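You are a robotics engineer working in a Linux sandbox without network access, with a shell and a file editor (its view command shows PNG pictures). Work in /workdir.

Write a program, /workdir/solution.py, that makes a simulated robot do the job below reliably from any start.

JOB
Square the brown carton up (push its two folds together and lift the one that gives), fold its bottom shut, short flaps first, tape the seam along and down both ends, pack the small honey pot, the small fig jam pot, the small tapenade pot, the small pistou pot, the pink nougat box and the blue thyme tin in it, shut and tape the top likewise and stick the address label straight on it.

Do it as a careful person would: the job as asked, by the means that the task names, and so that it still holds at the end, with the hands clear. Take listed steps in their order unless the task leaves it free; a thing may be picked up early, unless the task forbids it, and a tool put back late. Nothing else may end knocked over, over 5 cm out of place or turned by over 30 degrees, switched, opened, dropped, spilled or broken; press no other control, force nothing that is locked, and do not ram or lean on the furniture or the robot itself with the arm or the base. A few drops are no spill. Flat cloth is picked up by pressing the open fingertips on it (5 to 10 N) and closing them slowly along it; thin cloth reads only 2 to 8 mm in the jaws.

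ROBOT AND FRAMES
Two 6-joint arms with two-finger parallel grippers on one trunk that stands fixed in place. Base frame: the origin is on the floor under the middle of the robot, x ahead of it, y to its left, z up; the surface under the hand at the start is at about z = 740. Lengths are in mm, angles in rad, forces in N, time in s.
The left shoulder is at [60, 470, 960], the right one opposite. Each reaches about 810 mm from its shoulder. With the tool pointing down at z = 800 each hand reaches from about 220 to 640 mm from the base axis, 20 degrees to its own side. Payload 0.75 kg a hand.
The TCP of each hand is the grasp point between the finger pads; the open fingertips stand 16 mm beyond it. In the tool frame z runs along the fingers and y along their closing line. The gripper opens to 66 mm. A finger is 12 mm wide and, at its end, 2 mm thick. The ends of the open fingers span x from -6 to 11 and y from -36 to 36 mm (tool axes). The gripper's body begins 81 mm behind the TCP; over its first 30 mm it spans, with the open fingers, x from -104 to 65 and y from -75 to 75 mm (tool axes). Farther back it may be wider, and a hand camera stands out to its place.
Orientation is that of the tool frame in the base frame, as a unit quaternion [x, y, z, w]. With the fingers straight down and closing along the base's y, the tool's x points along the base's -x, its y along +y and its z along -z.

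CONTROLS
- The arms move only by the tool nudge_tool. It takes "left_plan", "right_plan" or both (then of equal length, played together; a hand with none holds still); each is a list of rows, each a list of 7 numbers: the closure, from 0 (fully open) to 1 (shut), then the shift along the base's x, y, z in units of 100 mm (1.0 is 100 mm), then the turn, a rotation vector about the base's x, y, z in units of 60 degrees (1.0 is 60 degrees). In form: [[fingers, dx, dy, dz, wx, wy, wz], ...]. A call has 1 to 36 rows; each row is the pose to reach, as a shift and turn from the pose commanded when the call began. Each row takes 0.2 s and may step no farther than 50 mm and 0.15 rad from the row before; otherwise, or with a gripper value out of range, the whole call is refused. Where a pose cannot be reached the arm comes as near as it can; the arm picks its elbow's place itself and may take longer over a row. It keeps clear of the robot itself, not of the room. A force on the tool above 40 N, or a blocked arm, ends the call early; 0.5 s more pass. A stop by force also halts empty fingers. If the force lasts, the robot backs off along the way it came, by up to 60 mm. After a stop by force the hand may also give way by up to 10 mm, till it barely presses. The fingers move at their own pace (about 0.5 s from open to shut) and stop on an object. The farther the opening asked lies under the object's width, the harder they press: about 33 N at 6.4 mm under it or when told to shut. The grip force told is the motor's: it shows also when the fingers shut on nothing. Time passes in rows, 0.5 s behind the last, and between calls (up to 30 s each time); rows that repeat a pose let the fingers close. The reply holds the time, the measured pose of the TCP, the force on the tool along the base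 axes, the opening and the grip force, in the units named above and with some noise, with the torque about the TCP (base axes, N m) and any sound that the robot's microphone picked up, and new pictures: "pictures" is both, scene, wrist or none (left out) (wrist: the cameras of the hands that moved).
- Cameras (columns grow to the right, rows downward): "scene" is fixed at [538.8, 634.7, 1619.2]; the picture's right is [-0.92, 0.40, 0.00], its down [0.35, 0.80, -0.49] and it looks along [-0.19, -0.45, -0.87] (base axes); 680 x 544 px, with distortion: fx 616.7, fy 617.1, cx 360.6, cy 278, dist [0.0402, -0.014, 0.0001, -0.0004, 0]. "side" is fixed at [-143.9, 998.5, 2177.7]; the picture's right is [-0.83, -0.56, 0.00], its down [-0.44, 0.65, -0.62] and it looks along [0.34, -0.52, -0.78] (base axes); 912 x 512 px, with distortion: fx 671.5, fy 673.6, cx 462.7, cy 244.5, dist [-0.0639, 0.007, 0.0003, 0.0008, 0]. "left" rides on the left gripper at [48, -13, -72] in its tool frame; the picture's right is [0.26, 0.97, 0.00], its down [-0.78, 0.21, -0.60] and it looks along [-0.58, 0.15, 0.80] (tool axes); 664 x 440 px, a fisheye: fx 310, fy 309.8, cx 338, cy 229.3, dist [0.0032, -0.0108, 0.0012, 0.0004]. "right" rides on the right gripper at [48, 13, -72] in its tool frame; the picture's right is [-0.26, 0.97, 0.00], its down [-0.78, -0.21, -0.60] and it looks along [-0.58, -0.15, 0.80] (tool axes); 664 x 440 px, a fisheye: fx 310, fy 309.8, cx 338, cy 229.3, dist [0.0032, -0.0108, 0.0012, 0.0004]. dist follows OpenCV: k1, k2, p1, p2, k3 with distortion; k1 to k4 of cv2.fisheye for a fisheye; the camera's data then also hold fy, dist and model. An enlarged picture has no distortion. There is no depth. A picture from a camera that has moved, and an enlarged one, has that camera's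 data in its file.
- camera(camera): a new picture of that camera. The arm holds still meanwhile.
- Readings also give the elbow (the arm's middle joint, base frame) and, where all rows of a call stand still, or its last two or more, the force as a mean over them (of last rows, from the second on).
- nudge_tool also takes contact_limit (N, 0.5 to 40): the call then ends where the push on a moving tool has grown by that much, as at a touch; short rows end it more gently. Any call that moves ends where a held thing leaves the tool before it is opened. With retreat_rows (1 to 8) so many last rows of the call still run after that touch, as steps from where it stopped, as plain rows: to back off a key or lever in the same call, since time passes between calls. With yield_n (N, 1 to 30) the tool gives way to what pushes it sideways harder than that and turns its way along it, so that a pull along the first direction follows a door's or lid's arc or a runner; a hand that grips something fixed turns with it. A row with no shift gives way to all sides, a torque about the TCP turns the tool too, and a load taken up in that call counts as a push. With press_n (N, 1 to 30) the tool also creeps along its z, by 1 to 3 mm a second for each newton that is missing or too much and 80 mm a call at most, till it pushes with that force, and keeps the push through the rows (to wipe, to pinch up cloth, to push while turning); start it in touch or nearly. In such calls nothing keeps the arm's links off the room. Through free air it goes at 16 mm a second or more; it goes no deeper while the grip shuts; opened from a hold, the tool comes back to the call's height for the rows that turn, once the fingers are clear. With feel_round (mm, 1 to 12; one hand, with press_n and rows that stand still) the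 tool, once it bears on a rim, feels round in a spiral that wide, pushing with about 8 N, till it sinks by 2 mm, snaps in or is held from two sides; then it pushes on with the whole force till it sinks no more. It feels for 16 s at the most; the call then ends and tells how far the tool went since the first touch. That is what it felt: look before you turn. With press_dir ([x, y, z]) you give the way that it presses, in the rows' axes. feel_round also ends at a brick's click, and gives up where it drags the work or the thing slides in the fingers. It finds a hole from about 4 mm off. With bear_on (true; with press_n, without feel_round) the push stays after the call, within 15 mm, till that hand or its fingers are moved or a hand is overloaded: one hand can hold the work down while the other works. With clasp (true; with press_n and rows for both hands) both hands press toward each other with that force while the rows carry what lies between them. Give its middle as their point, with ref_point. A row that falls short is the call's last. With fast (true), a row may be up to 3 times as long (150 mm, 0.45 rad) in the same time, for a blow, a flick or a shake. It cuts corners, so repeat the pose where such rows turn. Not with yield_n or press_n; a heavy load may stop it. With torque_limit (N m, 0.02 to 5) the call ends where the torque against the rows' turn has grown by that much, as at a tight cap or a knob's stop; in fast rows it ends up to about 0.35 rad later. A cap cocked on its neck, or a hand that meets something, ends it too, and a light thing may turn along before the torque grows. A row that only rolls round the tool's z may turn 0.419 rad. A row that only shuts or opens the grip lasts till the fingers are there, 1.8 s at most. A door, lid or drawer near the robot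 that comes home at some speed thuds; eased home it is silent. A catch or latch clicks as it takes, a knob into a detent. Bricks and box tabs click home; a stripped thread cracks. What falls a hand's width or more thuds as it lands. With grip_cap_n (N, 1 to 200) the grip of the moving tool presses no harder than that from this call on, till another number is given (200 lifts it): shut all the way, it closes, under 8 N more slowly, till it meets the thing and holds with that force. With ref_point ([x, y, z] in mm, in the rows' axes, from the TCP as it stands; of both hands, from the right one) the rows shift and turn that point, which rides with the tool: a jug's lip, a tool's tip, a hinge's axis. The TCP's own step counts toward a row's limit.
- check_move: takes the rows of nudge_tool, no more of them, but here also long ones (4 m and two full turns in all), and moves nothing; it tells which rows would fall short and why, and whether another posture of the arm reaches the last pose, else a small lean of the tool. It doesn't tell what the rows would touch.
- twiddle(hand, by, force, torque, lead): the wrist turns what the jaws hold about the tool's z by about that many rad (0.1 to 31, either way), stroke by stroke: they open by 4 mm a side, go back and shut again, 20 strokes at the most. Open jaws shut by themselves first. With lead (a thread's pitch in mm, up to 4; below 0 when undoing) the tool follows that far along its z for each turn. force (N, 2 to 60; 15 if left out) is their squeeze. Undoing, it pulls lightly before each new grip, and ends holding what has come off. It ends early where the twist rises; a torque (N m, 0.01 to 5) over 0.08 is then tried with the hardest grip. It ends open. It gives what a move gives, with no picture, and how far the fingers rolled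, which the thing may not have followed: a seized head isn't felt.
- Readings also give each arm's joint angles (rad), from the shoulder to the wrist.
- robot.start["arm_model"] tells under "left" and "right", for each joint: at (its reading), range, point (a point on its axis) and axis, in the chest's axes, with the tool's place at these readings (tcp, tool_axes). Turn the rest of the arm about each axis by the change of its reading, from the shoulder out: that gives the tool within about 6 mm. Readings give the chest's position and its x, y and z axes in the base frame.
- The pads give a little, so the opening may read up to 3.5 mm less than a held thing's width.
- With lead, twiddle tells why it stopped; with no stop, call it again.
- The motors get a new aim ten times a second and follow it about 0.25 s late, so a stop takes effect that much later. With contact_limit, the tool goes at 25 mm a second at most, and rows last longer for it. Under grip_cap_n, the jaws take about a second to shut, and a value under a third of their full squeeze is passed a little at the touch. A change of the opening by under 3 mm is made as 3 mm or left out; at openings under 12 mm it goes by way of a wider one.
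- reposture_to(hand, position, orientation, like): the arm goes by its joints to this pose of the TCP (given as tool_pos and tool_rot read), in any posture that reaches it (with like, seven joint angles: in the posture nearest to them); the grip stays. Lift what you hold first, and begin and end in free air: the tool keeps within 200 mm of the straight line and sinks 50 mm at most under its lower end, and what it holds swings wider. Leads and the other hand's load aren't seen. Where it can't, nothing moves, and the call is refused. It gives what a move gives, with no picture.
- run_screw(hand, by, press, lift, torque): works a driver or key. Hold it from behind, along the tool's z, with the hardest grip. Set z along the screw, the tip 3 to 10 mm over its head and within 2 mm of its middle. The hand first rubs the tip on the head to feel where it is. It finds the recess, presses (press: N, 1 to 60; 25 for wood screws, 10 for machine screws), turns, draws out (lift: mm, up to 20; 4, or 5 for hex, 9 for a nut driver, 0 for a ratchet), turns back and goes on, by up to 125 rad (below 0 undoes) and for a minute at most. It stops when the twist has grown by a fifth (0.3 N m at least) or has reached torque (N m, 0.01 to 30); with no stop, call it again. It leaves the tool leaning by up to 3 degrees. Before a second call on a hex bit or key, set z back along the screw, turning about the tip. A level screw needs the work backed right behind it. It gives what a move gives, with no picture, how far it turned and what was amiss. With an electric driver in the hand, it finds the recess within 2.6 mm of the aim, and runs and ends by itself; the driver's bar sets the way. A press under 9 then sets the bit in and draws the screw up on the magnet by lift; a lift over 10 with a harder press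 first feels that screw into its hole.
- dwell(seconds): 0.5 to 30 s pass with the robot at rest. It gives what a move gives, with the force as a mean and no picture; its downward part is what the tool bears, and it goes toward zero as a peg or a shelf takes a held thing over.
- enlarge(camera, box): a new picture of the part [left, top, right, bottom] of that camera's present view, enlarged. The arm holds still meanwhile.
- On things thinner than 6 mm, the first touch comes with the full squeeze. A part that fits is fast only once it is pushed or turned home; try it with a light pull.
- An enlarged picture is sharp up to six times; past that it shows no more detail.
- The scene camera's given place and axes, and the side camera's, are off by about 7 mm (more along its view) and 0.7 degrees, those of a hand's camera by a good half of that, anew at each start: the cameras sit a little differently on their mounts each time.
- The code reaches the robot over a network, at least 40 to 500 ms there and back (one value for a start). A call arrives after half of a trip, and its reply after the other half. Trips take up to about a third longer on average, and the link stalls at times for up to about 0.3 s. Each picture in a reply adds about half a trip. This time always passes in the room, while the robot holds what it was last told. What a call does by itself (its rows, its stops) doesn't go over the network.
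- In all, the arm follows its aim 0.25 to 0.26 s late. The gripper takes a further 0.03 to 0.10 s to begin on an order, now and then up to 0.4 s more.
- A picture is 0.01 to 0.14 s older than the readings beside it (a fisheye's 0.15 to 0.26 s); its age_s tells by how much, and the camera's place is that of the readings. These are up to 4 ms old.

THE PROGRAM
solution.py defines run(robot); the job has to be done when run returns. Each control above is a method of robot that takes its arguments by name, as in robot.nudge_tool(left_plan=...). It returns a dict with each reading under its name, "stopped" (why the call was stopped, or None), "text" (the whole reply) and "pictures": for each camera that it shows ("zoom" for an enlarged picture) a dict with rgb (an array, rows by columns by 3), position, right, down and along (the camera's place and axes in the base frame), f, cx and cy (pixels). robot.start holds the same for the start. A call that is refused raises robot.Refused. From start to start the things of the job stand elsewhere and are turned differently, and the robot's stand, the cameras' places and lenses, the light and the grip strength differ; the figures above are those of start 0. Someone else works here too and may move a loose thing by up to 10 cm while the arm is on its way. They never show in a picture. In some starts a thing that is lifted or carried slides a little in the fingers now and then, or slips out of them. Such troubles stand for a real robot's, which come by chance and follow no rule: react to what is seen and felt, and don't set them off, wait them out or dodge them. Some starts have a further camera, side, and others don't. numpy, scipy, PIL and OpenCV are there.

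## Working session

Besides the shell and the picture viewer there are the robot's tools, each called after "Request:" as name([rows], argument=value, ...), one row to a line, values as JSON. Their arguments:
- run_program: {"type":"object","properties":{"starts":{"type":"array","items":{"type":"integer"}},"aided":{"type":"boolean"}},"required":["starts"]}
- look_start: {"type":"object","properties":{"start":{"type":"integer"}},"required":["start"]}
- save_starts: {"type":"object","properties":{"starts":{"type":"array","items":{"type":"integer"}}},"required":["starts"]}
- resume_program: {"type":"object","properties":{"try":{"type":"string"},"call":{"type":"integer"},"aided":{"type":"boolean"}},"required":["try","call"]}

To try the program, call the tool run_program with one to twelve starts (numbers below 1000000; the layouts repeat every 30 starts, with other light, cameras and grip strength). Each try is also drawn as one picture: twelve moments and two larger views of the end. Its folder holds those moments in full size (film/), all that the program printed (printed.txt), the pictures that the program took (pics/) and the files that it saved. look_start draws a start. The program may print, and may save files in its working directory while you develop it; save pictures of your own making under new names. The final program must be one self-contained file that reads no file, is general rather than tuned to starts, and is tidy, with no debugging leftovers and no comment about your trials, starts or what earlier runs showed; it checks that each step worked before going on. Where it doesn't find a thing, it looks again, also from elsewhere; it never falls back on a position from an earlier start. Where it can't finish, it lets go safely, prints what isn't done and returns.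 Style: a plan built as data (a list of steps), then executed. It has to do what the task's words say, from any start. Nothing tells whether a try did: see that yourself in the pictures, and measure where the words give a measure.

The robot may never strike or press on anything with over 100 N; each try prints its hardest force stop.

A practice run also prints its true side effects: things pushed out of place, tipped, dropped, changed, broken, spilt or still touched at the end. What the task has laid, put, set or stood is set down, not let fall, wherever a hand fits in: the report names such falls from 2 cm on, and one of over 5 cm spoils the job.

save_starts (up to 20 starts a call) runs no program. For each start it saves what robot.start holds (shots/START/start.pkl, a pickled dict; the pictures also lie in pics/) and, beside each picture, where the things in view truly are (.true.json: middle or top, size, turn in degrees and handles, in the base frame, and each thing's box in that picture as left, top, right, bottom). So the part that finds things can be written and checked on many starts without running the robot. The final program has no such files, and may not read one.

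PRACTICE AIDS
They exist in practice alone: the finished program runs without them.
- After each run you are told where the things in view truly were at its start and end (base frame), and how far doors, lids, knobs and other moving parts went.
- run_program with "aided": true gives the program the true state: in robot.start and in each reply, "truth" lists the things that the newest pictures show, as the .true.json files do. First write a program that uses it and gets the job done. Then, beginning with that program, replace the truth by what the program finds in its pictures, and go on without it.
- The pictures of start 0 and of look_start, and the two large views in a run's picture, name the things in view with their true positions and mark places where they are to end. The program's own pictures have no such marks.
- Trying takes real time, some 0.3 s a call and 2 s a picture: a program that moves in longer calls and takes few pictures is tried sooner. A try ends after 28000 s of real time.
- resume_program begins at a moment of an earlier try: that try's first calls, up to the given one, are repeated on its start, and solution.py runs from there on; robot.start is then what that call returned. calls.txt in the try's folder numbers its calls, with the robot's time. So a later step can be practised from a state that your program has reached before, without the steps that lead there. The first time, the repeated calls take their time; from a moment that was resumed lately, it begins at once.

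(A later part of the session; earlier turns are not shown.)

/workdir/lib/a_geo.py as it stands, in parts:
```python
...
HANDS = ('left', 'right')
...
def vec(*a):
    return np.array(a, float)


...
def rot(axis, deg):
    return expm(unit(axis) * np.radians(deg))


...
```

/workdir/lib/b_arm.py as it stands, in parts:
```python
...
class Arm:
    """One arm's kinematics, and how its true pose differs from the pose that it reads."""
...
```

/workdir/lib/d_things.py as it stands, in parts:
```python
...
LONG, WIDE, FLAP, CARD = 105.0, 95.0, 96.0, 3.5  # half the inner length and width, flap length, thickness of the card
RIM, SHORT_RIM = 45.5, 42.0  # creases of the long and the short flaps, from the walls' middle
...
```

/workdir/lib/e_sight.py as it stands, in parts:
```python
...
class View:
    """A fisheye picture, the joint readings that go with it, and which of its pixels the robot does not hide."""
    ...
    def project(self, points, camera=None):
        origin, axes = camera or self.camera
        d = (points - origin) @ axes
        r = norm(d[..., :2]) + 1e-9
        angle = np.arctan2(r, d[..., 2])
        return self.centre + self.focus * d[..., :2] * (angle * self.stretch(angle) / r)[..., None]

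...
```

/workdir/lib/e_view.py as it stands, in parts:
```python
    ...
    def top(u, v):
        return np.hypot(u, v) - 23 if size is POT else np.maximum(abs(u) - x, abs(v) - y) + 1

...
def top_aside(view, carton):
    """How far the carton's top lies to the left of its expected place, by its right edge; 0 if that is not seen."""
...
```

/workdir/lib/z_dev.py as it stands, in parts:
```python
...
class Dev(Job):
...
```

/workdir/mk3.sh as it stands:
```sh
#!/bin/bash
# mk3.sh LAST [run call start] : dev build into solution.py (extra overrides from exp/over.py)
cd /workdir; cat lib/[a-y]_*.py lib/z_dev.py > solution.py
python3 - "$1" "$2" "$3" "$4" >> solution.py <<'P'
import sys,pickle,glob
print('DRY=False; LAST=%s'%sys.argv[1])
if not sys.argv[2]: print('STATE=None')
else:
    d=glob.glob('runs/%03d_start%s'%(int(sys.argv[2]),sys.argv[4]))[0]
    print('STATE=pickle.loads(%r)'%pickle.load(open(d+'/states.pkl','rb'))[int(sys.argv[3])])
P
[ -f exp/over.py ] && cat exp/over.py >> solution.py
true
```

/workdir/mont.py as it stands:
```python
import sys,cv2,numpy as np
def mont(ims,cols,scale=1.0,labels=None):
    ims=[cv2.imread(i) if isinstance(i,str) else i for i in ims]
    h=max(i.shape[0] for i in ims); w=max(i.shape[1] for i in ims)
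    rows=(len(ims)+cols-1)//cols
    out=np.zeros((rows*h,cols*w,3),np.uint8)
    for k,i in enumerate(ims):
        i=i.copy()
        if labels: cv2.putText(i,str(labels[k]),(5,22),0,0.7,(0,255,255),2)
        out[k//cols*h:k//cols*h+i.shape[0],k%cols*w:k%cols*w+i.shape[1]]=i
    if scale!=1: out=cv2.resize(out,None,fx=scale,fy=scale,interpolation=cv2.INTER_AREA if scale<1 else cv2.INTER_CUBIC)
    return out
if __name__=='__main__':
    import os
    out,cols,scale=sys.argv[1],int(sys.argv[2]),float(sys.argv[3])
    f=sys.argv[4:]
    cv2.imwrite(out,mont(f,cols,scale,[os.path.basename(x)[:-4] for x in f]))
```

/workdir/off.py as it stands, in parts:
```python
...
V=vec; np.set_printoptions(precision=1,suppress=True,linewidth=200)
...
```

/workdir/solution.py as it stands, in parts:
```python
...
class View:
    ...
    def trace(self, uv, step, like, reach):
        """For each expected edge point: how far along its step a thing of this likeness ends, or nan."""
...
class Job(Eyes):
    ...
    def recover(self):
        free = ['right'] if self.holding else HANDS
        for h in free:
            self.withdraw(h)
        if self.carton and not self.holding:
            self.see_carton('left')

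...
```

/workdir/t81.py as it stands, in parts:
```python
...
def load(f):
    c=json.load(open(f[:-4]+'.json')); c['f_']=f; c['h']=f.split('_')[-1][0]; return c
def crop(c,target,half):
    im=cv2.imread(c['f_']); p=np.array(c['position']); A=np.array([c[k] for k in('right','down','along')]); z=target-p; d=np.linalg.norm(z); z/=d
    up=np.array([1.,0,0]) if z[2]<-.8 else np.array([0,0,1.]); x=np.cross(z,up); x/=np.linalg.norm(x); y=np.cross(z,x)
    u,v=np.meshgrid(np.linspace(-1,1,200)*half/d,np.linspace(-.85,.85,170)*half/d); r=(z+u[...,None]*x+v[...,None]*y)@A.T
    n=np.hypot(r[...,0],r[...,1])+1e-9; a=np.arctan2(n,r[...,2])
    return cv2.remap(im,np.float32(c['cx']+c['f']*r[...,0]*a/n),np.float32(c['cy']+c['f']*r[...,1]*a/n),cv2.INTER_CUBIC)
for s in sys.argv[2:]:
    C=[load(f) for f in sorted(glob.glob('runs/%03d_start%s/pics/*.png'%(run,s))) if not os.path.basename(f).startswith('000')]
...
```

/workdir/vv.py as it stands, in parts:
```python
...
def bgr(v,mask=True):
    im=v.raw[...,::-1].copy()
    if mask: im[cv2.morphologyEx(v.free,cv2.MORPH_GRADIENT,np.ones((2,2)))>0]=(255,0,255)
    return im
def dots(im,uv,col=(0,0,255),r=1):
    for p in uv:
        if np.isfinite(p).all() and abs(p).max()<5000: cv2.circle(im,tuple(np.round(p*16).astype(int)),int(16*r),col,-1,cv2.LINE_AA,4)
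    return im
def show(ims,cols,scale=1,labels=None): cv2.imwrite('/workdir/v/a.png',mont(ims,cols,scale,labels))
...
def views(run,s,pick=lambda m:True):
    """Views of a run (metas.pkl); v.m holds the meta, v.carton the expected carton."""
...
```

```bash
cd /workdir; export OMP_NUM_THREADS=1; cat > exp/over.py <<'E'
def attempt(self, title, method, args):
    for again in range(2):
        try:
            if again: self.recover()
            getattr(self, method)(**args); return True
        except Trouble as trouble: print(f'Could not {title}: {trouble}.')
    return False
Dev.attempt = attempt
E
./mk3.sh 9
```

```text
(no output)
```

Request:
run_program(starts=[12002,12007], aided=true)

```text
start 12002: the program ran to its end; ended at 493 s after 235 calls; force stops 0; side effects: pc gun is still touched; picture: runs/138_start12002/film.png
truly, at the start (base frame, mm): brown carton middle [457.0, 126.0, 742.0], turned -86.0 degrees; small honey pot middle [547.0, 310.0, 769.0], turned 156.0 degrees; brown carton inside top [417.0, 123.0, 838.0], turned -86.0 degrees; small fig jam pot middle [467.0, 345.0, 769.0], turned 156.0 degrees; small tapenade pot middle [580.0, 385.0, 769.0], turned 156.0 degrees; small pistou pot middle [500.0, 420.0, 769.0], turned 156.0 degrees; pink nougat box middle [613.0, 460.0, 762.0], turned 156.0 degrees; blue thyme tin middle [532.0, 495.0, 765.0], turned 156.0 degrees; address label middle [564.0, -255.0, 815.0], turned -95.0 degrees; brown carton back bottom flap middle [376.0, -70.0, 752.0], turned to 0.0 degrees (shut 90.0, open 0.0); brown carton left bottom flap middle [366.0, 130.0, 749.0], turned to 0.0 degrees (shut 90.0, open 0.0); brown carton front bottom flap middle [363.0, 119.0, 742.0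], turned to 0.0 degrees (shut 90.0, open 0.0); brown carton right bottom flap middle [380.0, -80.0, 745.0], turned to -0.0 degrees (shut 90.0, open 0.0); brown carton back wall middle [470.0, -64.0, 752.0], turned to 178.0 degrees (shut 90.0, open 0.0); brown carton left wall middle [456.0, 136.0, 749.0], turned to 2.0 degrees (shut 90.0, open 0.0); brown carton right wall middle [470.0, -74.0, 745.0], turned to 2.0 degrees (shut 90.0, open 0.0)
truly, at the end (base frame, mm): brown carton middle [394.0, 49.0, 881.0], turned 180.0 degrees; small honey pot middle [547.0, 310.0, 769.0], turned 156.0 degrees; brown carton inside top [394.0, -48.0, 921.0], turned 180.0 degrees; small fig jam pot middle [467.0, 345.0, 769.0], turned 156.0 degrees; small tapenade pot middle [580.0, 385.0, 769.0], turned 156.0 degrees; small pistou pot middle [500.0, 420.0, 769.0], turned 156.0 degrees; pink nougat box middle [613.0, 460.0, 762.0], turned 156.0 degrees; blue thyme tin middle [532.0, 495.0, 765.0], turned 156.0 degrees; address label middle [564.0, -255.0, 815.0], turned -95.0 degrees; red tape gun middle [537.0, -413.0, 962.0], turned 0.0 degrees; brown carton left bottom flap middle [449.0, -47.0, 923.0], turned to 90.0 degrees (shut 90.0, open 0.0); brown carton front bottom flap middle [394.0, 0.0, 927.0], turned to 90.2 degrees (shut 90.0, open 0.0); brown carton left wall middle [498.0, -49.0, 881.0], turned to 88.1 degrees (shut 90.0, open 0.0); brown carton back bottom flap middle [387.0, -97.0, 927.0], turned to 90.2 degrees (shut 90.0, open 0.0); brown carton left top flap middle [498.0, -49.0, 792.0], turned to 0.0 degrees (shut 90.0, open 0.0); brown carton right bottom flap middle [332.0, -49.0, 923.0], turned to 90.0 degrees (shut 90.0, open 0.0)
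truly, parts that move: brown carton back bottom flap turns from 90 (shut) to 0 (open) degrees: 0 at the start, -0.1 to 90.3 on the way, 90.2 at the end; brown carton left bottom flap turns from 90 (shut) to 0 (open) degrees: 0 at the start, 0 to 125.2 on the way, 90 at the end; brown carton front bottom flap turns from 90 (shut) to 0 (open) degrees: 0 at the start, -2.4 to 90.3 on the way, 90.2 at the end; brown carton right bottom flap turns from 90 (shut) to 0 (open) degrees: -0 at the start, -0 to 123.1 on the way, 90 at the end; brown carton back wall turns from 90 (shut) to 0 (open) degrees: 178 at the start, 45 to 178 on the way, 91.9 at the end; brown carton left wall turns from 90 (shut) to 0 (open) degrees: 2 at the start, 2 to 135 on the way, 88.1 at the end; brown carton right wall turns from 90 (shut) to 0 (open) degrees: 2 at the start, 2 to 135 on the way, 88.1 at the end; brown carton back top flap turns from 90 (shut) to 0 (open) degrees: 0 at the start, -0.8 to 0.4 on the way, 0.4 at the end
0#0 1#56 2#68 3#83 4#103 5#119 6#132 7#145 8#179 9#192 roller8[88,11,16] roller4[94,3,0] sway1/-1 sway0/-1 (carton unseen #222) [end] #235 492s

start 12007: the program ran to its end; ended at 203 s after 121 calls; force stops 0; side effects: none; picture: runs/138_start12007/film.png
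truly, at the start (base frame, mm): brown carton middle [390.0, 75.0, 742.0], turned -90.0 degrees; small honey pot middle [499.0, 408.0, 769.0], turned -88.0 degrees; brown carton inside top [350.0, 75.0, 838.0], turned -90.0 degrees; small fig jam pot middle [503.0, 320.0, 769.0], turned -88.0 degrees; small tapenade pot middle [417.0, 405.0, 769.0], turned -88.0 degrees; small pistou pot middle [421.0, 317.0, 769.0], turned -88.0 degrees; pink nougat box middle [335.0, 402.0, 762.0], turned -88.0 degrees; blue thyme tin middle [339.0, 314.0, 765.0], turned -88.0 degrees; address label middle [442.0, -315.0, 815.0], turned -90.0 degrees; brown carton left bottom flap middle [300.0, 85.0, 749.0], turned to 0.0 degrees (shut 90.0, open 0.0); brown carton back bottom flap middle [296.0, -115.0, 752.0], turned to 0.0 degrees (shut 90.0, open 0.0); brown carton front bottom flap middle [296.0, 75.0, 742.0], turned to 0.0 degrees (shut 90.0, open 0.0); preserves board middle [419.0, 361.0, 744.0], turned -88.0 degrees; brown carton left wall middle [390.0, 85.0, 749.0], turned to 2.0 degrees (shut 90.0, open 0.0); brown carton back wall middle [390.0, -115.0, 752.0], turned to 178.0 degrees (shut 90.0, open 0.0); brown carton left top flap middle [480.0, 85.0, 749.0], turned to 0.0 degrees (shut 90.0, open 0.0)
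truly, at the end (base frame, mm): brown carton middle [390.0, 75.0, 742.0], turned -90.0 degrees; small honey pot middle [499.0, 408.0, 769.0], turned -88.0 degrees; brown carton inside top [350.0, 75.0, 838.0], turned -90.0 degrees; small fig jam pot middle [503.0, 320.0, 769.0], turned -88.0 degrees; small tapenade pot middle [417.0, 405.0, 769.0], turned -88.0 degrees; small pistou pot middle [421.0, 317.0, 769.0], turned -88.0 degrees; pink nougat box middle [335.0, 402.0, 762.0], turned -88.0 degrees; blue thyme tin middle [339.0, 314.0, 765.0], turned -88.0 degrees; address label middle [442.0, -315.0, 815.0], turned -90.0 degrees; label feeder middle [470.0, -315.0, 777.0], turned -90.0 degrees; red tape gun middle [391.0, -450.0, 769.0], turned 0.0 degrees; preserves board middle [419.0, 361.0, 744.0], turned -88.0 degrees; brown carton right bottom flap middle [300.0, -125.0, 745.0], turned to -0.0 degrees (shut 90.0, open 0.0); brown carton back bottom flap middle [296.0, -115.0, 752.0], turned to 0.0 degrees (shut 90.0, open 0.0); brown carton right wall middle [390.0, -125.0, 745.0], turned to 2.0 degrees (shut 90.0, open 0.0); brown carton back wall middle [390.0, -115.0, 752.0], turned to 178.0 degrees (shut 90.0, open 0.0)
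truly, parts that move: brown carton left bottom flap turns from 90 (shut) to 0 (open) degrees: 0 at the start, 0 to 0 on the way, 0 at the end; brown carton back bottom flap turns from 90 (shut) to 0 (open) degrees: 0 at the start, 0 to 0 on the way, 0 at the end; brown carton front bottom flap turns from 90 (shut) to 0 (open) degrees: 0 at the start, 0 to 0 on the way, 0 at the end; brown carton left wall turns from 90 (shut) to 0 (open) degrees: 2 at the start, 2 to 2 on the way, 2 at the end; brown carton back wall turns from 90 (shut) to 0 (open) degrees: 178 at the start, 178 to 178 on the way, 178 at the end; brown carton left top flap turns from 90 (shut) to 0 (open) degrees: 0 at the start, 0 to 0 on the way, 0 at the end; brown carton back top flap turns from 90 (shut) to 0 (open) degrees: 0 at the start, 0 to 0 on the way, 0 at the end; brown carton front top flap turns from 90 (shut) to 0 (open) degrees: 0 at the start, 0 to 0 on the way, 0 at the end
0#0 1#56 Could not find the goods, the tape gun and the label: the honey pot is not to be seen.
Could not find the goods, the tape gun and the label: the honey pot is not to be seen.
GAVE UP 1 115
```

```bash
cd /workdir; export OMP_NUM_THREADS=1; cp old/solution137.py solution.py; sed -n '1,3p;205,250p' runs/137_start12002/calls.txt | cut -c1-110; cat > t144.py <<'E'
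import sys,pickle,numpy as np,glob
I=lambda a:str(np.round(np.array(a,float)).astype(int).tolist()).replace(' ','')
d=glob.glob('runs/%03d_start%s'%(int(sys.argv[1]),sys.argv[2]))[0]
T=pickle.load(open(d+'/trace.pkl','rb'))
for t in T:
    if int(sys.argv[3])<=t['n']<=int(sys.argv[4]):
        g=t['truth'].get('red tape gun'); c=t['truth'].get('brown carton inside')
        print(t['n'],t['name'][:5],I(t['pose']['right'][0]),'rlag',I(t['rlag']),'F',I(t['force']['right']),'gap %.1f'%t['gap']['right'],g and (I(g['centre']),I(g['handles'][0])),c and I(c['top']),*[e[:60] for e in t['extra']])
E
python3 t144.py 138 12002 193 218
```

```text
1 1.2 s dwell
2 1.5 s camera
3 3.7 s reposture_to
205 417.0 s camera
206 423.3 s nudge_tool
207 428.9 s nudge_tool
208 435.3 s nudge_tool
209 436.7 s dwell
210 437.0 s camera
211 440.5 s nudge_tool
212 442.7 s nudge_tool
213 443.7 s nudge_tool
214 445.8 s nudge_tool
215 449.2 s nudge_tool
216 454.9 s nudge_tool
217 458.3 s nudge_tool
218 466.3 s nudge_tool
219 467.7 s nudge_tool
220 469.4 s reposture_to
221 470.8 s dwell
222 471.1 s camera
223 474.2 s reposture_to
224 475.5 s dwell
225 475.9 s camera
226 478.6 s reposture_to
227 479.9 s dwell
228 480.3 s camera
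229 483.6 s reposture_to
230 484.9 s dwell
231 485.2 s camera
232 488.1 s reposture_to
233 489.9 s reposture_to
234 491.2 s dwell
235 491.6 s camera
236 494.3 s reposture_to
237 496.9 s reposture_to
238 498.2 s dwell
239 498.6 s camera
240 500.9 s reposture_to
241 502.2 s dwell
242 502.5 s camera
243 505.1 s reposture_to
244 506.6 s reposture_to
245 507.9 s dwell
246 508.2 s camera
247 509.9 s reposture_to
248 511.3 s dwell
249 511.6 s camera
250 514.5 s reposture_to
193 nudge [481,-405,996] rlag [0,4,2] F [1,1,-9] gap 21.6 ('[534,-420,978]', '[449,-408,1019]') [394,-43,921]
194 nudge [551,-35,1146] rlag [-2,-1,-1] F [2,2,0] gap 21.6 ('[554,-40,1087]', '[554,-45,1182]') [394,-43,921]
195 dwell [551,-35,1145] rlag [-2,-1,-1] F [2,0,0] gap 21.6 ('[554,-40,1086]', '[554,-45,1181]') [394,-43,921]
196 camer [551,-35,1145] rlag [-2,-1,-1] F [2,0,0] gap 21.6 ('[554,-40,1086]', '[554,-45,1181]') [394,-43,921] taken
197 nudge [559,-36,1084] rlag [0,-1,-1] F [18,10,-8] gap 21.6 ('[571,-43,1027]', '[557,-43,1121]') [394,-43,921]
198 nudge [559,-43,1084] rlag [-6,-8,4] F [18,4,-8] gap 25.8 ('[570,-50,1023]', '[558,-51,1117]') [394,-43,921] heard: rip
199 nudge [556,-46,1084] rlag [-4,-8,5] F [22,7,-7] gap 26.2 ('[568,-52,1024]', '[555,-54,1118]') [394,-43,921]
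200 nudge [554,-44,1121] rlag [-5,-9,1] F [7,0,-12] gap 26.4 ('[567,-51,1060]', '[553,-53,1154]') [394,-43,921] heard: rip
201 nudge [554,-34,1146] rlag [1,0,-3] F [18,9,-4] gap 21.6 ('[558,-41,1081]', '[555,-40,1177]') [394,-43,921]
202 nudge [552,-34,1137] rlag [1,2,1] F [-10,-6,4] gap 21.6 ('[556,-40,1073]', '[553,-40,1168]') [394,-44,921] heard: rip
203 nudge [552,-34,1137] rlag [1,2,0] F [5,3,2] gap 21.6 ('[556,-40,1073]', '[553,-40,1168]') [394,-44,921]
204 dwell [552,-34,1137] rlag [2,2,0] F [5,2,2] gap 21.6 ('[556,-40,1073]', '[553,-40,1168]') [394,-44,921]
205 camer [552,-34,1137] rlag [2,2,0] F [5,2,2] gap 21.6 ('[556,-40,1073]', '[553,-40,1168]') [394,-44,921] taken
206 nudge [551,-34,1138] rlag [2,2,0] F [4,2,1] gap 21.6 ('[555,-40,1073]', '[552,-40,1168]') [394,-44,921]
207 nudge [370,-34,1137] rlag [4,0,0] F [8,4,4] gap 21.6 ('[374,-41,1073]', '[371,-40,1168]') [394,-44,921] heard: rip, rip, rip, rip
208 nudge [156,-33,1094] rlag [0,0,-1] F [6,8,-6] gap 21.6 ('[214,-40,1071]', '[129,-38,1114]') [394,-44,921]
209 dwell [155,-33,1093] rlag [-1,-1,-1] F [2,6,-8] gap 21.6 ('[212,-40,1070]', '[127,-38,1112]') [394,-44,921]
210 camer [155,-33,1093] rlag [-1,-1,-1] F [2,6,-8] gap 21.6 ('[212,-40,1070]', '[127,-38,1112]') [394,-44,921] taken
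211 nudge [126,-32,1069] rlag [0,1,2] F [1,0,1] gap 21.6 ('[184,-39,1045]', '[99,-37,1088]') [394,-44,921]
212 nudge [129,-30,1063] rlag [1,3,4] F [-1,8,-7] gap 25.6 ('[189,-38,1036]', '[104,-34,1080]') [394,-44,921] heard: rip
213 nudge [128,-30,1062] rlag [0,3,5] F [-8,-2,-5] gap 25.6 ('[188,-38,1036]', '[103,-35,1079]') [394,-44,921]
214 nudge [129,-31,1035] rlag [1,2,6] F [-5,2,2] gap 25.8 ('[189,-39,1008]', '[104,-35,1052]') [394,-44,921] heard: rip
215 nudge [205,-30,1082] rlag [7,3,5] F [-10,-6,-2] gap 26.2 ('[246,-38,1030]', '[189,-35,1107]') [394,-40,921] heard: snap
216 nudge [219,-30,1221] rlag [0,1,-4] F [0,0,-10] gap 22.4 ('[267,-38,1172]', '[203,-34,1243]') [394,-39,921]
217 nudge [218,-31,1223] rlag [0,1,-2] F [1,1,-8] gap 22.4 ('[267,-38,1174]', '[203,-35,1244]') [394,-48,921]
218 nudge [478,-379,1029] rlag [310,-339,-164] F [1,0,-1] gap 22.4 ('[539,-381,996]', '[458,-384,1045]') [394,-48,921]
```

```bash
cd /workdir; export OMP_NUM_THREADS=1; ls runs/138_start12002/pics/*left.png | tail -16 | sed 's/.*\///' | tr '\n' ' '; python3 - <<'E'
import sys,glob,json,os,re,cv2,numpy as np
sys.argv=['',137]
src=open('t81.py').read().split('for s in sys.argv')[0].replace('200','390').replace('170','332')
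exec(src)
row=[]
P=sorted(glob.glob('runs/138_start12002/pics/*left.png')); k=[i for i,f in enumerate(P) if int(os.path.basename(f)[:3])>230]
for f,t in [('runs/137_start12002/pics/%d_left.png'%n,t) for n,t in ((246,(490,-42,945)),(252,(290,-42,940)),(348,(490,-42,945)),(353,(290,-42,940)),(454,(290,-42,940)),(654,(290,-42,940)))]+[(P[k[1]],(490,-42,945)),(P[k[2]],(290,-42,940))]:
    im=crop(load(f),np.array(t,float),75); im=np.uint8(255*(im/255)**.7); cv2.putText(im,f[5:8]+' '+f[-12:-9],(2,14),0,.5,(0,0,255),2); row.append(im)
cv2.imwrite('v/a.png',np.vstack([np.hstack(row[:4]),np.hstack(row[4:])]))
E
```

```text
065_left.png 070_left.png 084_left.png 088_left.png 131_left.png 150_left.png 165_left.png 180_left.png 237_left.png 246_left.png 252_left.png 266_left.png 269_left.png 272_left.png 275_left.png 279_left.png 
```

View /workdir/v/a.png

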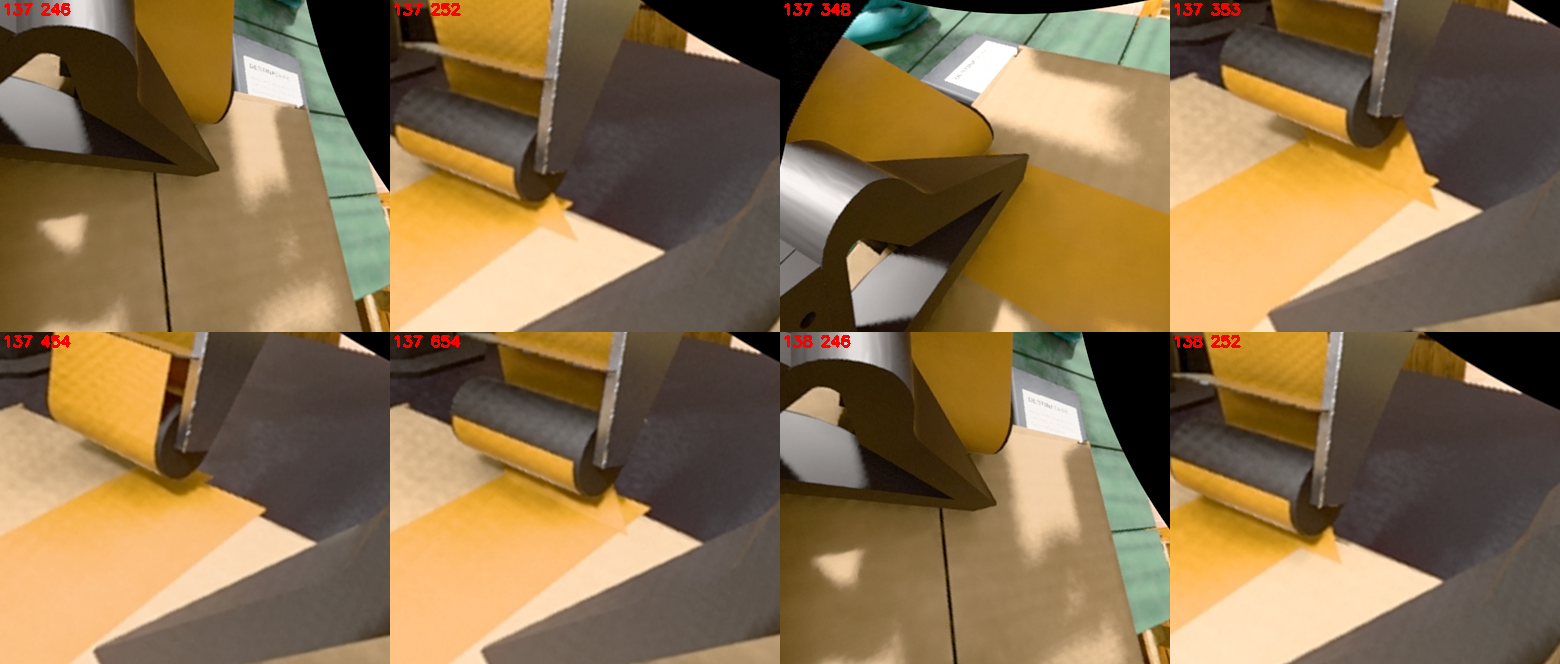

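```bash
cd /workdir; cat > exp/probe.py <<'E'
import numpy as np
def run(robot):
    r = robot.start
    print([l for l in r['text'].split('\n') if 'heard' in l], r['right_tool_pos'], r['right_ft_force'], r['right_finger_gap'])
    r = robot.camera(camera='left'); T = r['truth']; T = T['things'] if isinstance(T, dict) else T
    for t in T:
        if t['name'] in ('red tape gun', 'brown carton inside'): print({k: v for k, v in t.items() if k != 'box'})
    robot.camera(camera='right')
E
cp exp/probe.py solution.py
```

```text
(no output)
```

Request:
resume_program(try="137_start12002", call=212, aided=true)

```text
start 12002: the program ran to its end; ended at 444 s after 2 calls; force stops 0; side effects: pc carton front bottom is still touched; pc gun is still touched; picture: runs/139_start12002/film.png
truly, at the start (base frame, mm): brown carton middle [457.0, 126.0, 742.0], turned -86.0 degrees; small honey pot middle [547.0, 310.0, 769.0], turned 156.0 degrees; brown carton inside top [417.0, 123.0, 838.0], turned -86.0 degrees; small fig jam pot middle [467.0, 345.0, 769.0], turned 156.0 degrees; small tapenade pot middle [580.0, 385.0, 769.0], turned 156.0 degrees; small pistou pot middle [500.0, 420.0, 769.0], turned 156.0 degrees; pink nougat box middle [613.0, 460.0, 762.0], turned 156.0 degrees; blue thyme tin middle [532.0, 495.0, 765.0], turned 156.0 degrees; address label middle [564.0, -255.0, 815.0], turned -95.0 degrees; brown carton back bottom flap middle [376.0, -70.0, 752.0], turned to 0.0 degrees (shut 90.0, open 0.0); brown carton left bottom flap middle [366.0, 130.0, 749.0], turned to 0.0 degrees (shut 90.0, open 0.0); brown carton front bottom flap middle [363.0, 119.0, 742.0], turned to 0.0 degrees (shut 90.0, open 0.0); brown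 carton right bottom flap middle [380.0, -80.0, 745.0], turned to -0.0 degrees (shut 90.0, open 0.0); brown carton back wall middle [470.0, -64.0, 752.0], turned to 178.0 degrees (shut 90.0, open 0.0); brown carton left wall middle [456.0, 136.0, 749.0], turned to 2.0 degrees (shut 90.0, open 0.0); brown carton right wall middle [470.0, -74.0, 745.0], turned to 2.0 degrees (shut 90.0, open 0.0)
truly, at the end (base frame, mm): brown carton middle [394.0, 66.0, 879.0], turned 180.0 degrees; small honey pot middle [547.0, 310.0, 769.0], turned 156.0 degrees; brown carton inside top [394.0, -31.0, 920.0], turned 180.0 degrees; small fig jam pot middle [467.0, 345.0, 769.0], turned 156.0 degrees; small tapenade pot middle [580.0, 385.0, 769.0], turned 156.0 degrees; small pistou pot middle [500.0, 420.0, 769.0], turned 156.0 degrees; pink nougat box middle [613.0, 460.0, 762.0], turned 156.0 degrees; blue thyme tin middle [532.0, 495.0, 765.0], turned 156.0 degrees; address label middle [564.0, -255.0, 815.0], turned -95.0 degrees; brown carton front bottom flap middle [394.0, 18.0, 925.0], turned to 90.3 degrees (shut 90.0, open 0.0); brown carton left bottom flap middle [450.0, -30.0, 922.0], turned to 90.0 degrees (shut 90.0, open 0.0); brown carton right bottom flap middle [332.0, -32.0, 922.0], turned to 90.0 degrees (shut 90.0, open 0.0); red tape gun middle [186.0, -39.0, 1035.0], turned -4.0 degrees; brown carton back bottom flap middle [388.0, -79.0, 926.0], turned to 90.2 degrees (shut 90.0, open 0.0); brown carton right wall middle [284.0, -31.0, 880.0], turned to 88.3 degrees (shut 90.0, open 0.0); brown carton left wall middle [498.0, -31.0, 880.0], turned to 88.3 degrees (shut 90.0, open 0.0)
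truly, parts that move: brown carton back bottom flap turns from 90 (shut) to 0 (open) degrees: 0 at the start, -0.1 to 90.3 on the way, 90.2 at the end; brown carton left bottom flap turns from 90 (shut) to 0 (open) degrees: 0 at the start, 0 to 125.6 on the way, 90 at the end; brown carton front bottom flap turns from 90 (shut) to 0 (open) degrees: 0 at the start, -2.4 to 90.4 on the way, 90.3 at the end; brown carton right bottom flap turns from 90 (shut) to 0 (open) degrees: -0 at the start, -0 to 123.1 on the way, 90 at the end; brown carton back wall turns from 90 (shut) to 0 (open) degrees: 178 at the start, 45 to 178 on the way, 91.7 at the end; brown carton left wall turns from 90 (shut) to 0 (open) degrees: 2 at the start, 2 to 135 on the way, 88.3 at the end; brown carton right wall turns from 90 (shut) to 0 (open) degrees: 2 at the start, 2 to 135 on the way, 88.3 at the end; brown carton back top flap turns from 90 (shut) to 0 (open) degrees: 0 at the start, -0.6 to 0.8 on the way, -0.6 at the end
[] [118.8, -31.2, 1059.8] [-0.4, 9.0, -6.8] 25.4
{'name': 'brown carton inside', 'top': [394.0, -31.0, 920.0], 'size': [198.0, 178.0], 'yaw': 180.0}
{'name': 'red tape gun', 'centre': [187.0, -39.0, 1035.0], 'size': [307.0, 125.0, 58.0], 'yaw': -4.0, 'tilt': 87, 'foot_top_z': [892.0, 1178.0], 'handles': [[101.0, -35.0, 1077.0]]}
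```

```bash
cd /workdir; cp old/solution137.py solution.py; ls runs/139_start12002/pics
```

```text
256_left.json
256_left.png
257_right.json
257_right.png
```

```bash
cd /workdir; sed -n '/^def top_aside/,/^def is_taped/p' lib/e_view.py | cut -c1-180; sed -n '/^def roller_aside/,/^def top_aside/p' lib/e_view.py | cut -c1-180; cat off.py; sed -n '/    def holder(/,/    def gun_pose(/p' lib/g_job.py | cut -c1-180 | head -40; for f in runs/137_start12002/pics/252_left.json runs/138_start12002/pics/252_left.json runs/139_start12002/pics/256_left.json; do python3 -c "import json;c=json.load(open('$f'));print(c['position'],c['along'])"; done
```

```text
def top_aside(view, carton):
    """How far the carton's top lies to the left of its expected place, by its right edge; 0 if that is not seen."""
    edge, shifts = np.array([vec(x, -WIDE - CARD / 2, RIM + 2) for x in range(-60, 81, 10)]), np.arange(-36, 37)
    uv = view.project(carton.middle + (edge + shifts[:, None, None] * Y) @ carton.axes.T)
    card = card_colour(view, carton.boxes())(sample(view.rgb, uv)).mean(1)
    steps = card[8:] - card[:-8]
    return np.average(shifts[4:-4], weights=np.maximum(steps - .8 * steps.max(), 0)) if steps.max() > .5 else 0


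def is_taped(view, carton, part):
def roller_aside(view, carton, x, z, expected):
    """How far the gun's roller, z above the carton, lies beside the seam, by its black rim; as expected if that is not seen."""
    arc = np.array([(-12.3 * cos(a), -25, RIM + 2 + ROLLER + z + 12.3 * sin(a)) for a in range(-32, 65, 8)])
    grid = np.stack(np.meshgrid(x + np.arange(-14, 14.1, .7), np.arange(-45, 40, .7), 0), -1).reshape(-1, 1, 3)
    light = np.log(view.rgb[..., 0] + 12)
    inner, rim, outer = (sample(light, view.project(carton.middle + (grid + arc + y * Y) @ carton.axes.T)) for y in (3.5, 0, -4))
    score = np.clip(np.minimum(inner, outer) - rim, -.2, .8).mean(1)
    return grid[score.argmax(), 0, 1] if score.max() > .25 else expected


def top_aside(view, carton):
# offline kinematics: lib + true layouts
import glob,json,pickle,sys,os,time
from scipy.optimize import least_squares
exec(''.join(open(f).read() for f in sorted(glob.glob('/workdir/lib/[a-y]_*.py'))))
V=vec; np.set_printoptions(precision=1,suppress=True,linewidth=200)
def layout(s):
    T={}
    for f in glob.glob(f'/workdir/shots/{s}/pics/*.true.json'):
        for t in json.load(open(f))['things']: T[t['name']]=t
    return T
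def world(s):
    L=layout(s); w={'table': [box((150, -1000, 600), (1100, 1000, TABLE))],'stand': [box((-200, -620, 700), (165, 620, 833))]}
    w['goods']=[(V(*t['centre']),rot(Z,t['yaw']),V(*t['size'])/2) for n,t in L.items() if n.startswith(('small','pink','blue'))]
    t=L['address label']; R=rot(Z,t['yaw']+90); o=V(*t['centre'])
    w['feeder']=[box((-32,-60,-75),(88,60,1),o,R),box((-55,-46,-2),(55,46,1),o,R)]
    return w
ARMS={h:Arm(h) for h in HANDS}
def clear(h,poses,w,gap=None,q=None):
    a=ARMS[h]; a.q=V(0,0,1.5,0,1,0); Q=a.follow(poses,a.posture_for(poses))
    return {n:int(a.room(Q,b,gap).min()) for n,b in w.items()},Q
    def holder(self, x, y, z, force=0, along=0, grip=0):
        """The left hand lying low across the carton's end, its fingertips at this place above the creases."""
        axes = self.carton.axes
        return tip_at(self.carton.at(x, y, RIM + z), axes @ aim(-sin(60) * Y - cos(60) * Z, Z), grip, (0, 0, 16), axes @ vec(along, 0, -force))

    def fold_long(self, tilt, most, eye):
        """Hold the short flaps down, fold each long flap over them by its end, and leave the left hand lying on both."""
        carton = self.carton

        def presser(z):
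            R = carton.axes @ rot(X, max(0, z - 50) * .3) @ aim(-Z, Y)
            return tip_at(carton.at(0, -20 - max(0, z - 65) / 2, RIM + z), R, 0)

        def pinch(h, angle, back=0, grip=1):
            crease, axes = carton.flap(h, angle)
            R = carton.axes @ rot(X, angle * SIDE[h]) @ aim(sin(tilt) * X - cos(tilt) * Z, eye * Z)
            return tip_at(crease + 70 * axes[:, 1] - 78 * carton.axes[:, 0] - back * R[:, 2], R, grip)

        def fold(h):
            first = carton.flaps[h]
            self.travel(h, pinch(h, first, 65, .5), *[pinch(h, a) for a in (first, 40, most)])
            self.pinch_flap(h, pinch(h, first))
            self.go(**{h: [pinch(h, a) for a in np.linspace(first, most, 6)[1:]]}, step=10)

        def on_flap(angle, off=3):
            return self.holder(15, WIDE + 2 - 60 * sin(angle) + off * cos(angle), 60 * cos(angle) + off * sin(angle))

        rest, short_free = carton.flaps['left'], carton.flaps['right'] < 20
        if short_free:
            self.travel('right', presser(120), presser(0))
            self.go(right=[presser(90), presser(65)])
            self.go(right=presser(-10), step=10)
            self.expect(carton.but(far=96, near=96))
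            fold('left')
            rest = max(rest, .58 * (most - 9))
            self.go(left=[pinch('left', most - 15), pinch('left', rest)], step=10)
            self.go(left=pinch('left', rest, 0, .6), hold=2)
            self.go(left=pinch('left', rest, 65, .6))
            self.expect(self.carton.but(left=rest))
        self.travel('left', on_flap(rest, 50), on_flap(90))
[437.6, 88.0, 1024.5] [-0.1228, -0.4879, -0.8642]
[437.9, 87.6, 1025.2] [-0.1225, -0.491, -0.8625]
[437.1, 88.2, 1023.7] [-0.1234, -0.4868, -0.8647]
```

```bash
cd /workdir; export OMP_NUM_THREADS=1; sed -n '/^class View/,/^def place_flat/p' lib/e_view.py | cut -c1-170 | head -75; sed -n '/^def card_colour/,/^def /p' lib/e_view.py lib/e_sight.py | cut -c1-170; cat vv.py | head -30
```

```text
def card_colour(view, boxes):
    """A likeness for card in this picture's light, taken from where the boxes are expected."""
    uv = view.project(np.vstack([box_skin((middle, axes, .8 * half)) for middle, axes, half in boxes]))
    rgb = sample(view.rgb, uv)
    hue, saturation, _ = hsv(np.vstack([rgb[brown(rgb) * sample(view.free, uv) > .9], [190, 150, 100]]))
    (reddest, usual), palest = np.percentile(hue, (20, 50)), np.percentile(saturation, 20)

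    def like(rgb):
        hue, saturation, value = hsv(rgb)
        return ramp(hue - reddest, -6, -2.5) * ramp(hue - usual, 26, 14) * ramp(saturation / palest, .5, .75) * ramp(value, 15, 30)

    return like


def fit_carton(view, carton, like, reaches):
from off import *
from mont import mont
def load_views(run,s):
    L=pickle.load(open('runs/%03d_start%d/views.pkl'%(run,s),'rb')); A={h:Arm(h) for h in HANDS}; out=[]
    for d in L:
        for h in HANDS:
            A[h].q=d['q'][h]; A[h].gap=d['gap'][h]; A[h].grip=1-min(d['gap'][h],66)/66
            if 'errors' in d: A[h].errors=d['errors'][h].copy(); A[h].cargo=d['cargo'][h]
        pic={**d['pic'],'rgb':cv2.imdecode(d['pic']['rgb'],1)}; v=View(A[d['h']],A[OTHER[d['h']]],pic); v.raw=pic['rgb']; v.tag=d['tag']; v.truth=d['truth']; v.d=d; out.append(v)
    return out,A
def bgr(v,mask=True):
    im=v.raw[...,::-1].copy()
    if mask: im[cv2.morphologyEx(v.free,cv2.MORPH_GRADIENT,np.ones((2,2)))>0]=(255,0,255)
    return im
def dots(im,uv,col=(0,0,255),r=1):
    for p in uv:
        if np.isfinite(p).all() and abs(p).max()<5000: cv2.circle(im,tuple(np.round(p*16).astype(int)),int(16*r),col,-1,cv2.LINE_AA,4)
    return im
def show(ims,cols,scale=1,labels=None): cv2.imwrite('/workdir/v/a.png',mont(ims,cols,scale,labels))
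if os.path.exists('/workdir/v/a.png'): os.remove('/workdir/v/a.png')
def I(a): return str(np.round(np.array(a, float)).astype(int).tolist()).replace(' ', '')
def views(run,s,pick=lambda m:True):
    """Views of a run (metas.pkl); v.m holds the meta, v.carton the expected carton."""
    d='/workdir/runs/%03d_start%d/'%(run,s); M=pickle.load(open(d+'metas.pkl','rb')); F=[f for f in sorted(glob.glob(d+'pics/*.png'),key=lambda f:int(os.path.basename(f).split('_')[0])) if not os.path.basename(f).startswith('000')]; out=[]
    for (n,m),f in zip(M.items(),F[-len(M):]):
        if not pick(m): continue
        A={h:Arm(h) for h in HANDS}
        for h in HANDS:
            for k in('q','gap','errors','cargo','grip'): setattr(A[h],k,m[k][h])
        pic={**m['pic'],'rgb':cv2.imread(f)[...,::-1]}; v=View(A[m['h']],A[OTHER[m['h']]],pic); v.raw=pic['rgb']; v.m=m; v.tag=m['tag']; v.n=n; v.name=f'{run}/{s}/{m["step"]}'; v.carton=None
```

```bash
cd /workdir; export OMP_NUM_THREADS=1; cat > t145.py <<'E'
from vv import *
V_=[v for v in views(138,12002,lambda m:m['tag']=='top')]
v=V_[-1]; m=v.m; out=[]
A={h:Arm(h) for h in HANDS}
for h in HANDS:
    for k in('q','gap','errors','cargo','grip'): setattr(A[h],k,m[k][h])
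for f in ('runs/138_start12002/pics/252_left.png','runs/137_start12002/pics/252_left.png','runs/139_start12002/pics/256_left.png','runs/137_start12002/pics/353_left.png'):
    w=View(A['left'],A['right'],{**m['pic'],'rgb':cv2.imread(f)[...,::-1]}); c=v.carton; w.raw=cv2.imread(f)[...,::-1]
    print(f[5:8],f[-12:-9],top_aside(w,c)); im=bgr(w,False)
    dots(im,w.project(c.middle+np.array([vec(x,y,RIM+2) for x in range(-100,101,10) for y in (-WIDE-2,0)])@c.axes.T),r=1.3); out.append(im)
show(out,2)
E
python3 t145.py
```

```text
138 252 0
137 252 0
139 256 0
137 353 0
```

View /workdir/v/a.png

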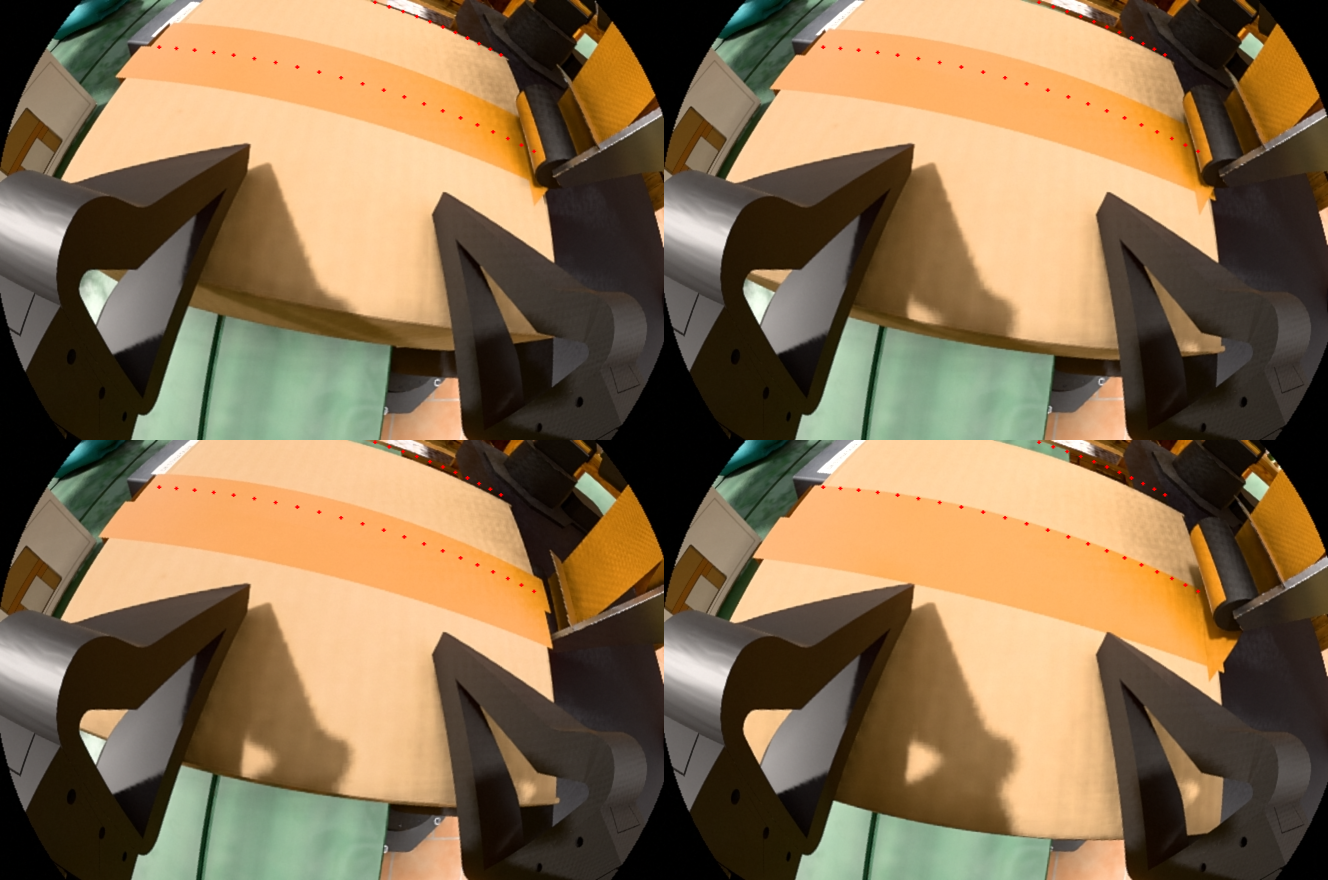

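```bash
cd /workdir; export OMP_NUM_THREADS=1; grep -n -A9 '^def sample' lib/*.py | cut -d- -f3- | cut -c1-170; cat > t146.py <<'E'
from vv import *
from multiprocessing import Pool
def job(a):
    out=[]
    try: Vs=views(*a,lambda m:m['tag']=='top')
    except Exception as e: return out
    for k,v in enumerate(Vs):
        m=v.m; c=v.carton; g=m['gauge']; pt=lambda p: rot(Z,g[2])@V(*p)+V(*g[:2],0)
        f=[t for n,t in m['truth'].items() if n in [f'brown carton {w} {"top" if m["top"] else "bottom"} flap' for w in('front','back')]]
        if not f: continue
        t=np.mean([(lambda y:y-48.5*np.sign(y))(((pt(t['centre'])-c.middle)@c.axes)[1]) for t in f])
        v.rgb=v.rgb.astype(np.float32); v.raw=None; v.m=None
        out.append((a,k,m['top'],t,v))
    return out
if __name__=='__main__':
    J=[(int(d[5:8]),int(d.split('start')[1].split('/')[0])) for d in sorted(glob.glob('runs/*_start*/metas.pkl')) if int(d[5:8])>=81]
    with Pool(2) as p: R=sum(p.map(job,J),[])
    pickle.dump(R,open('/tmp/top.pkl','wb')); print(len(R))
    for top in(False,True):
        for k in(0,1):
            S=[(top_aside(v,v.carton),t) for a,kk,tp,t,v in R if tp==top and kk%2==k]
            print(top,k,len(S),'unseen',sum(y==0 for y,t in S),' '.join('%.0f/%.0f'%s for s in S))
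E
time python3 t146.py
```

```text
lib/e_sight.py:16:def sample(image, uv):
    flat = np.vstack([uv.reshape(-1, 2), [0, 0]]).astype(np.float32)[:, None]
    parts = [cv2.remap(image, flat[k:k + 30000], None, cv2.INTER_LINEAR) for k in range(0, len(flat), 30000)]
    return np.concatenate(parts)[:-1].reshape(uv.shape[:-1] + image.shape[2:])


class View:
    """A fisheye picture, the joint readings that go with it, and which of its pixels the robot does not hide."""

    def __init__(self, arm, other, picture):
60
False 0 15 unseen 0 5/4 -0/-1 -3/-2 -1/-1 2/2 -1/-2 -0/-0 0/-0 -0/-0 3/3 4/4 -2/-2 0/-1 -1/-2 1/-1
False 1 15 unseen 13 23/21 0/-1 0/-2 0/-2 0/1 10/7 0/-1 0/-1 0/-1 0/3 0/4 0/-2 0/-2 0/-3 0/-1
True 0 15 unseen 0 -1/-1 -1/1 -2/-0 0/0 -0/1 -3/-1 0/0 -2/-0 0/1 -0/2 -2/1 -2/-1 1/2 -2/-0 -1/-0
True 1 15 unseen 7 0/-1 0/1 1/-0 2/0 0/1 -2/-1 0/0 0/-0 1/1 1/2 -1/1 0/-1 0/2 0/-0 1/-0
real	0m3.869s
user	0m4.857s
sys	0m0.996s
```

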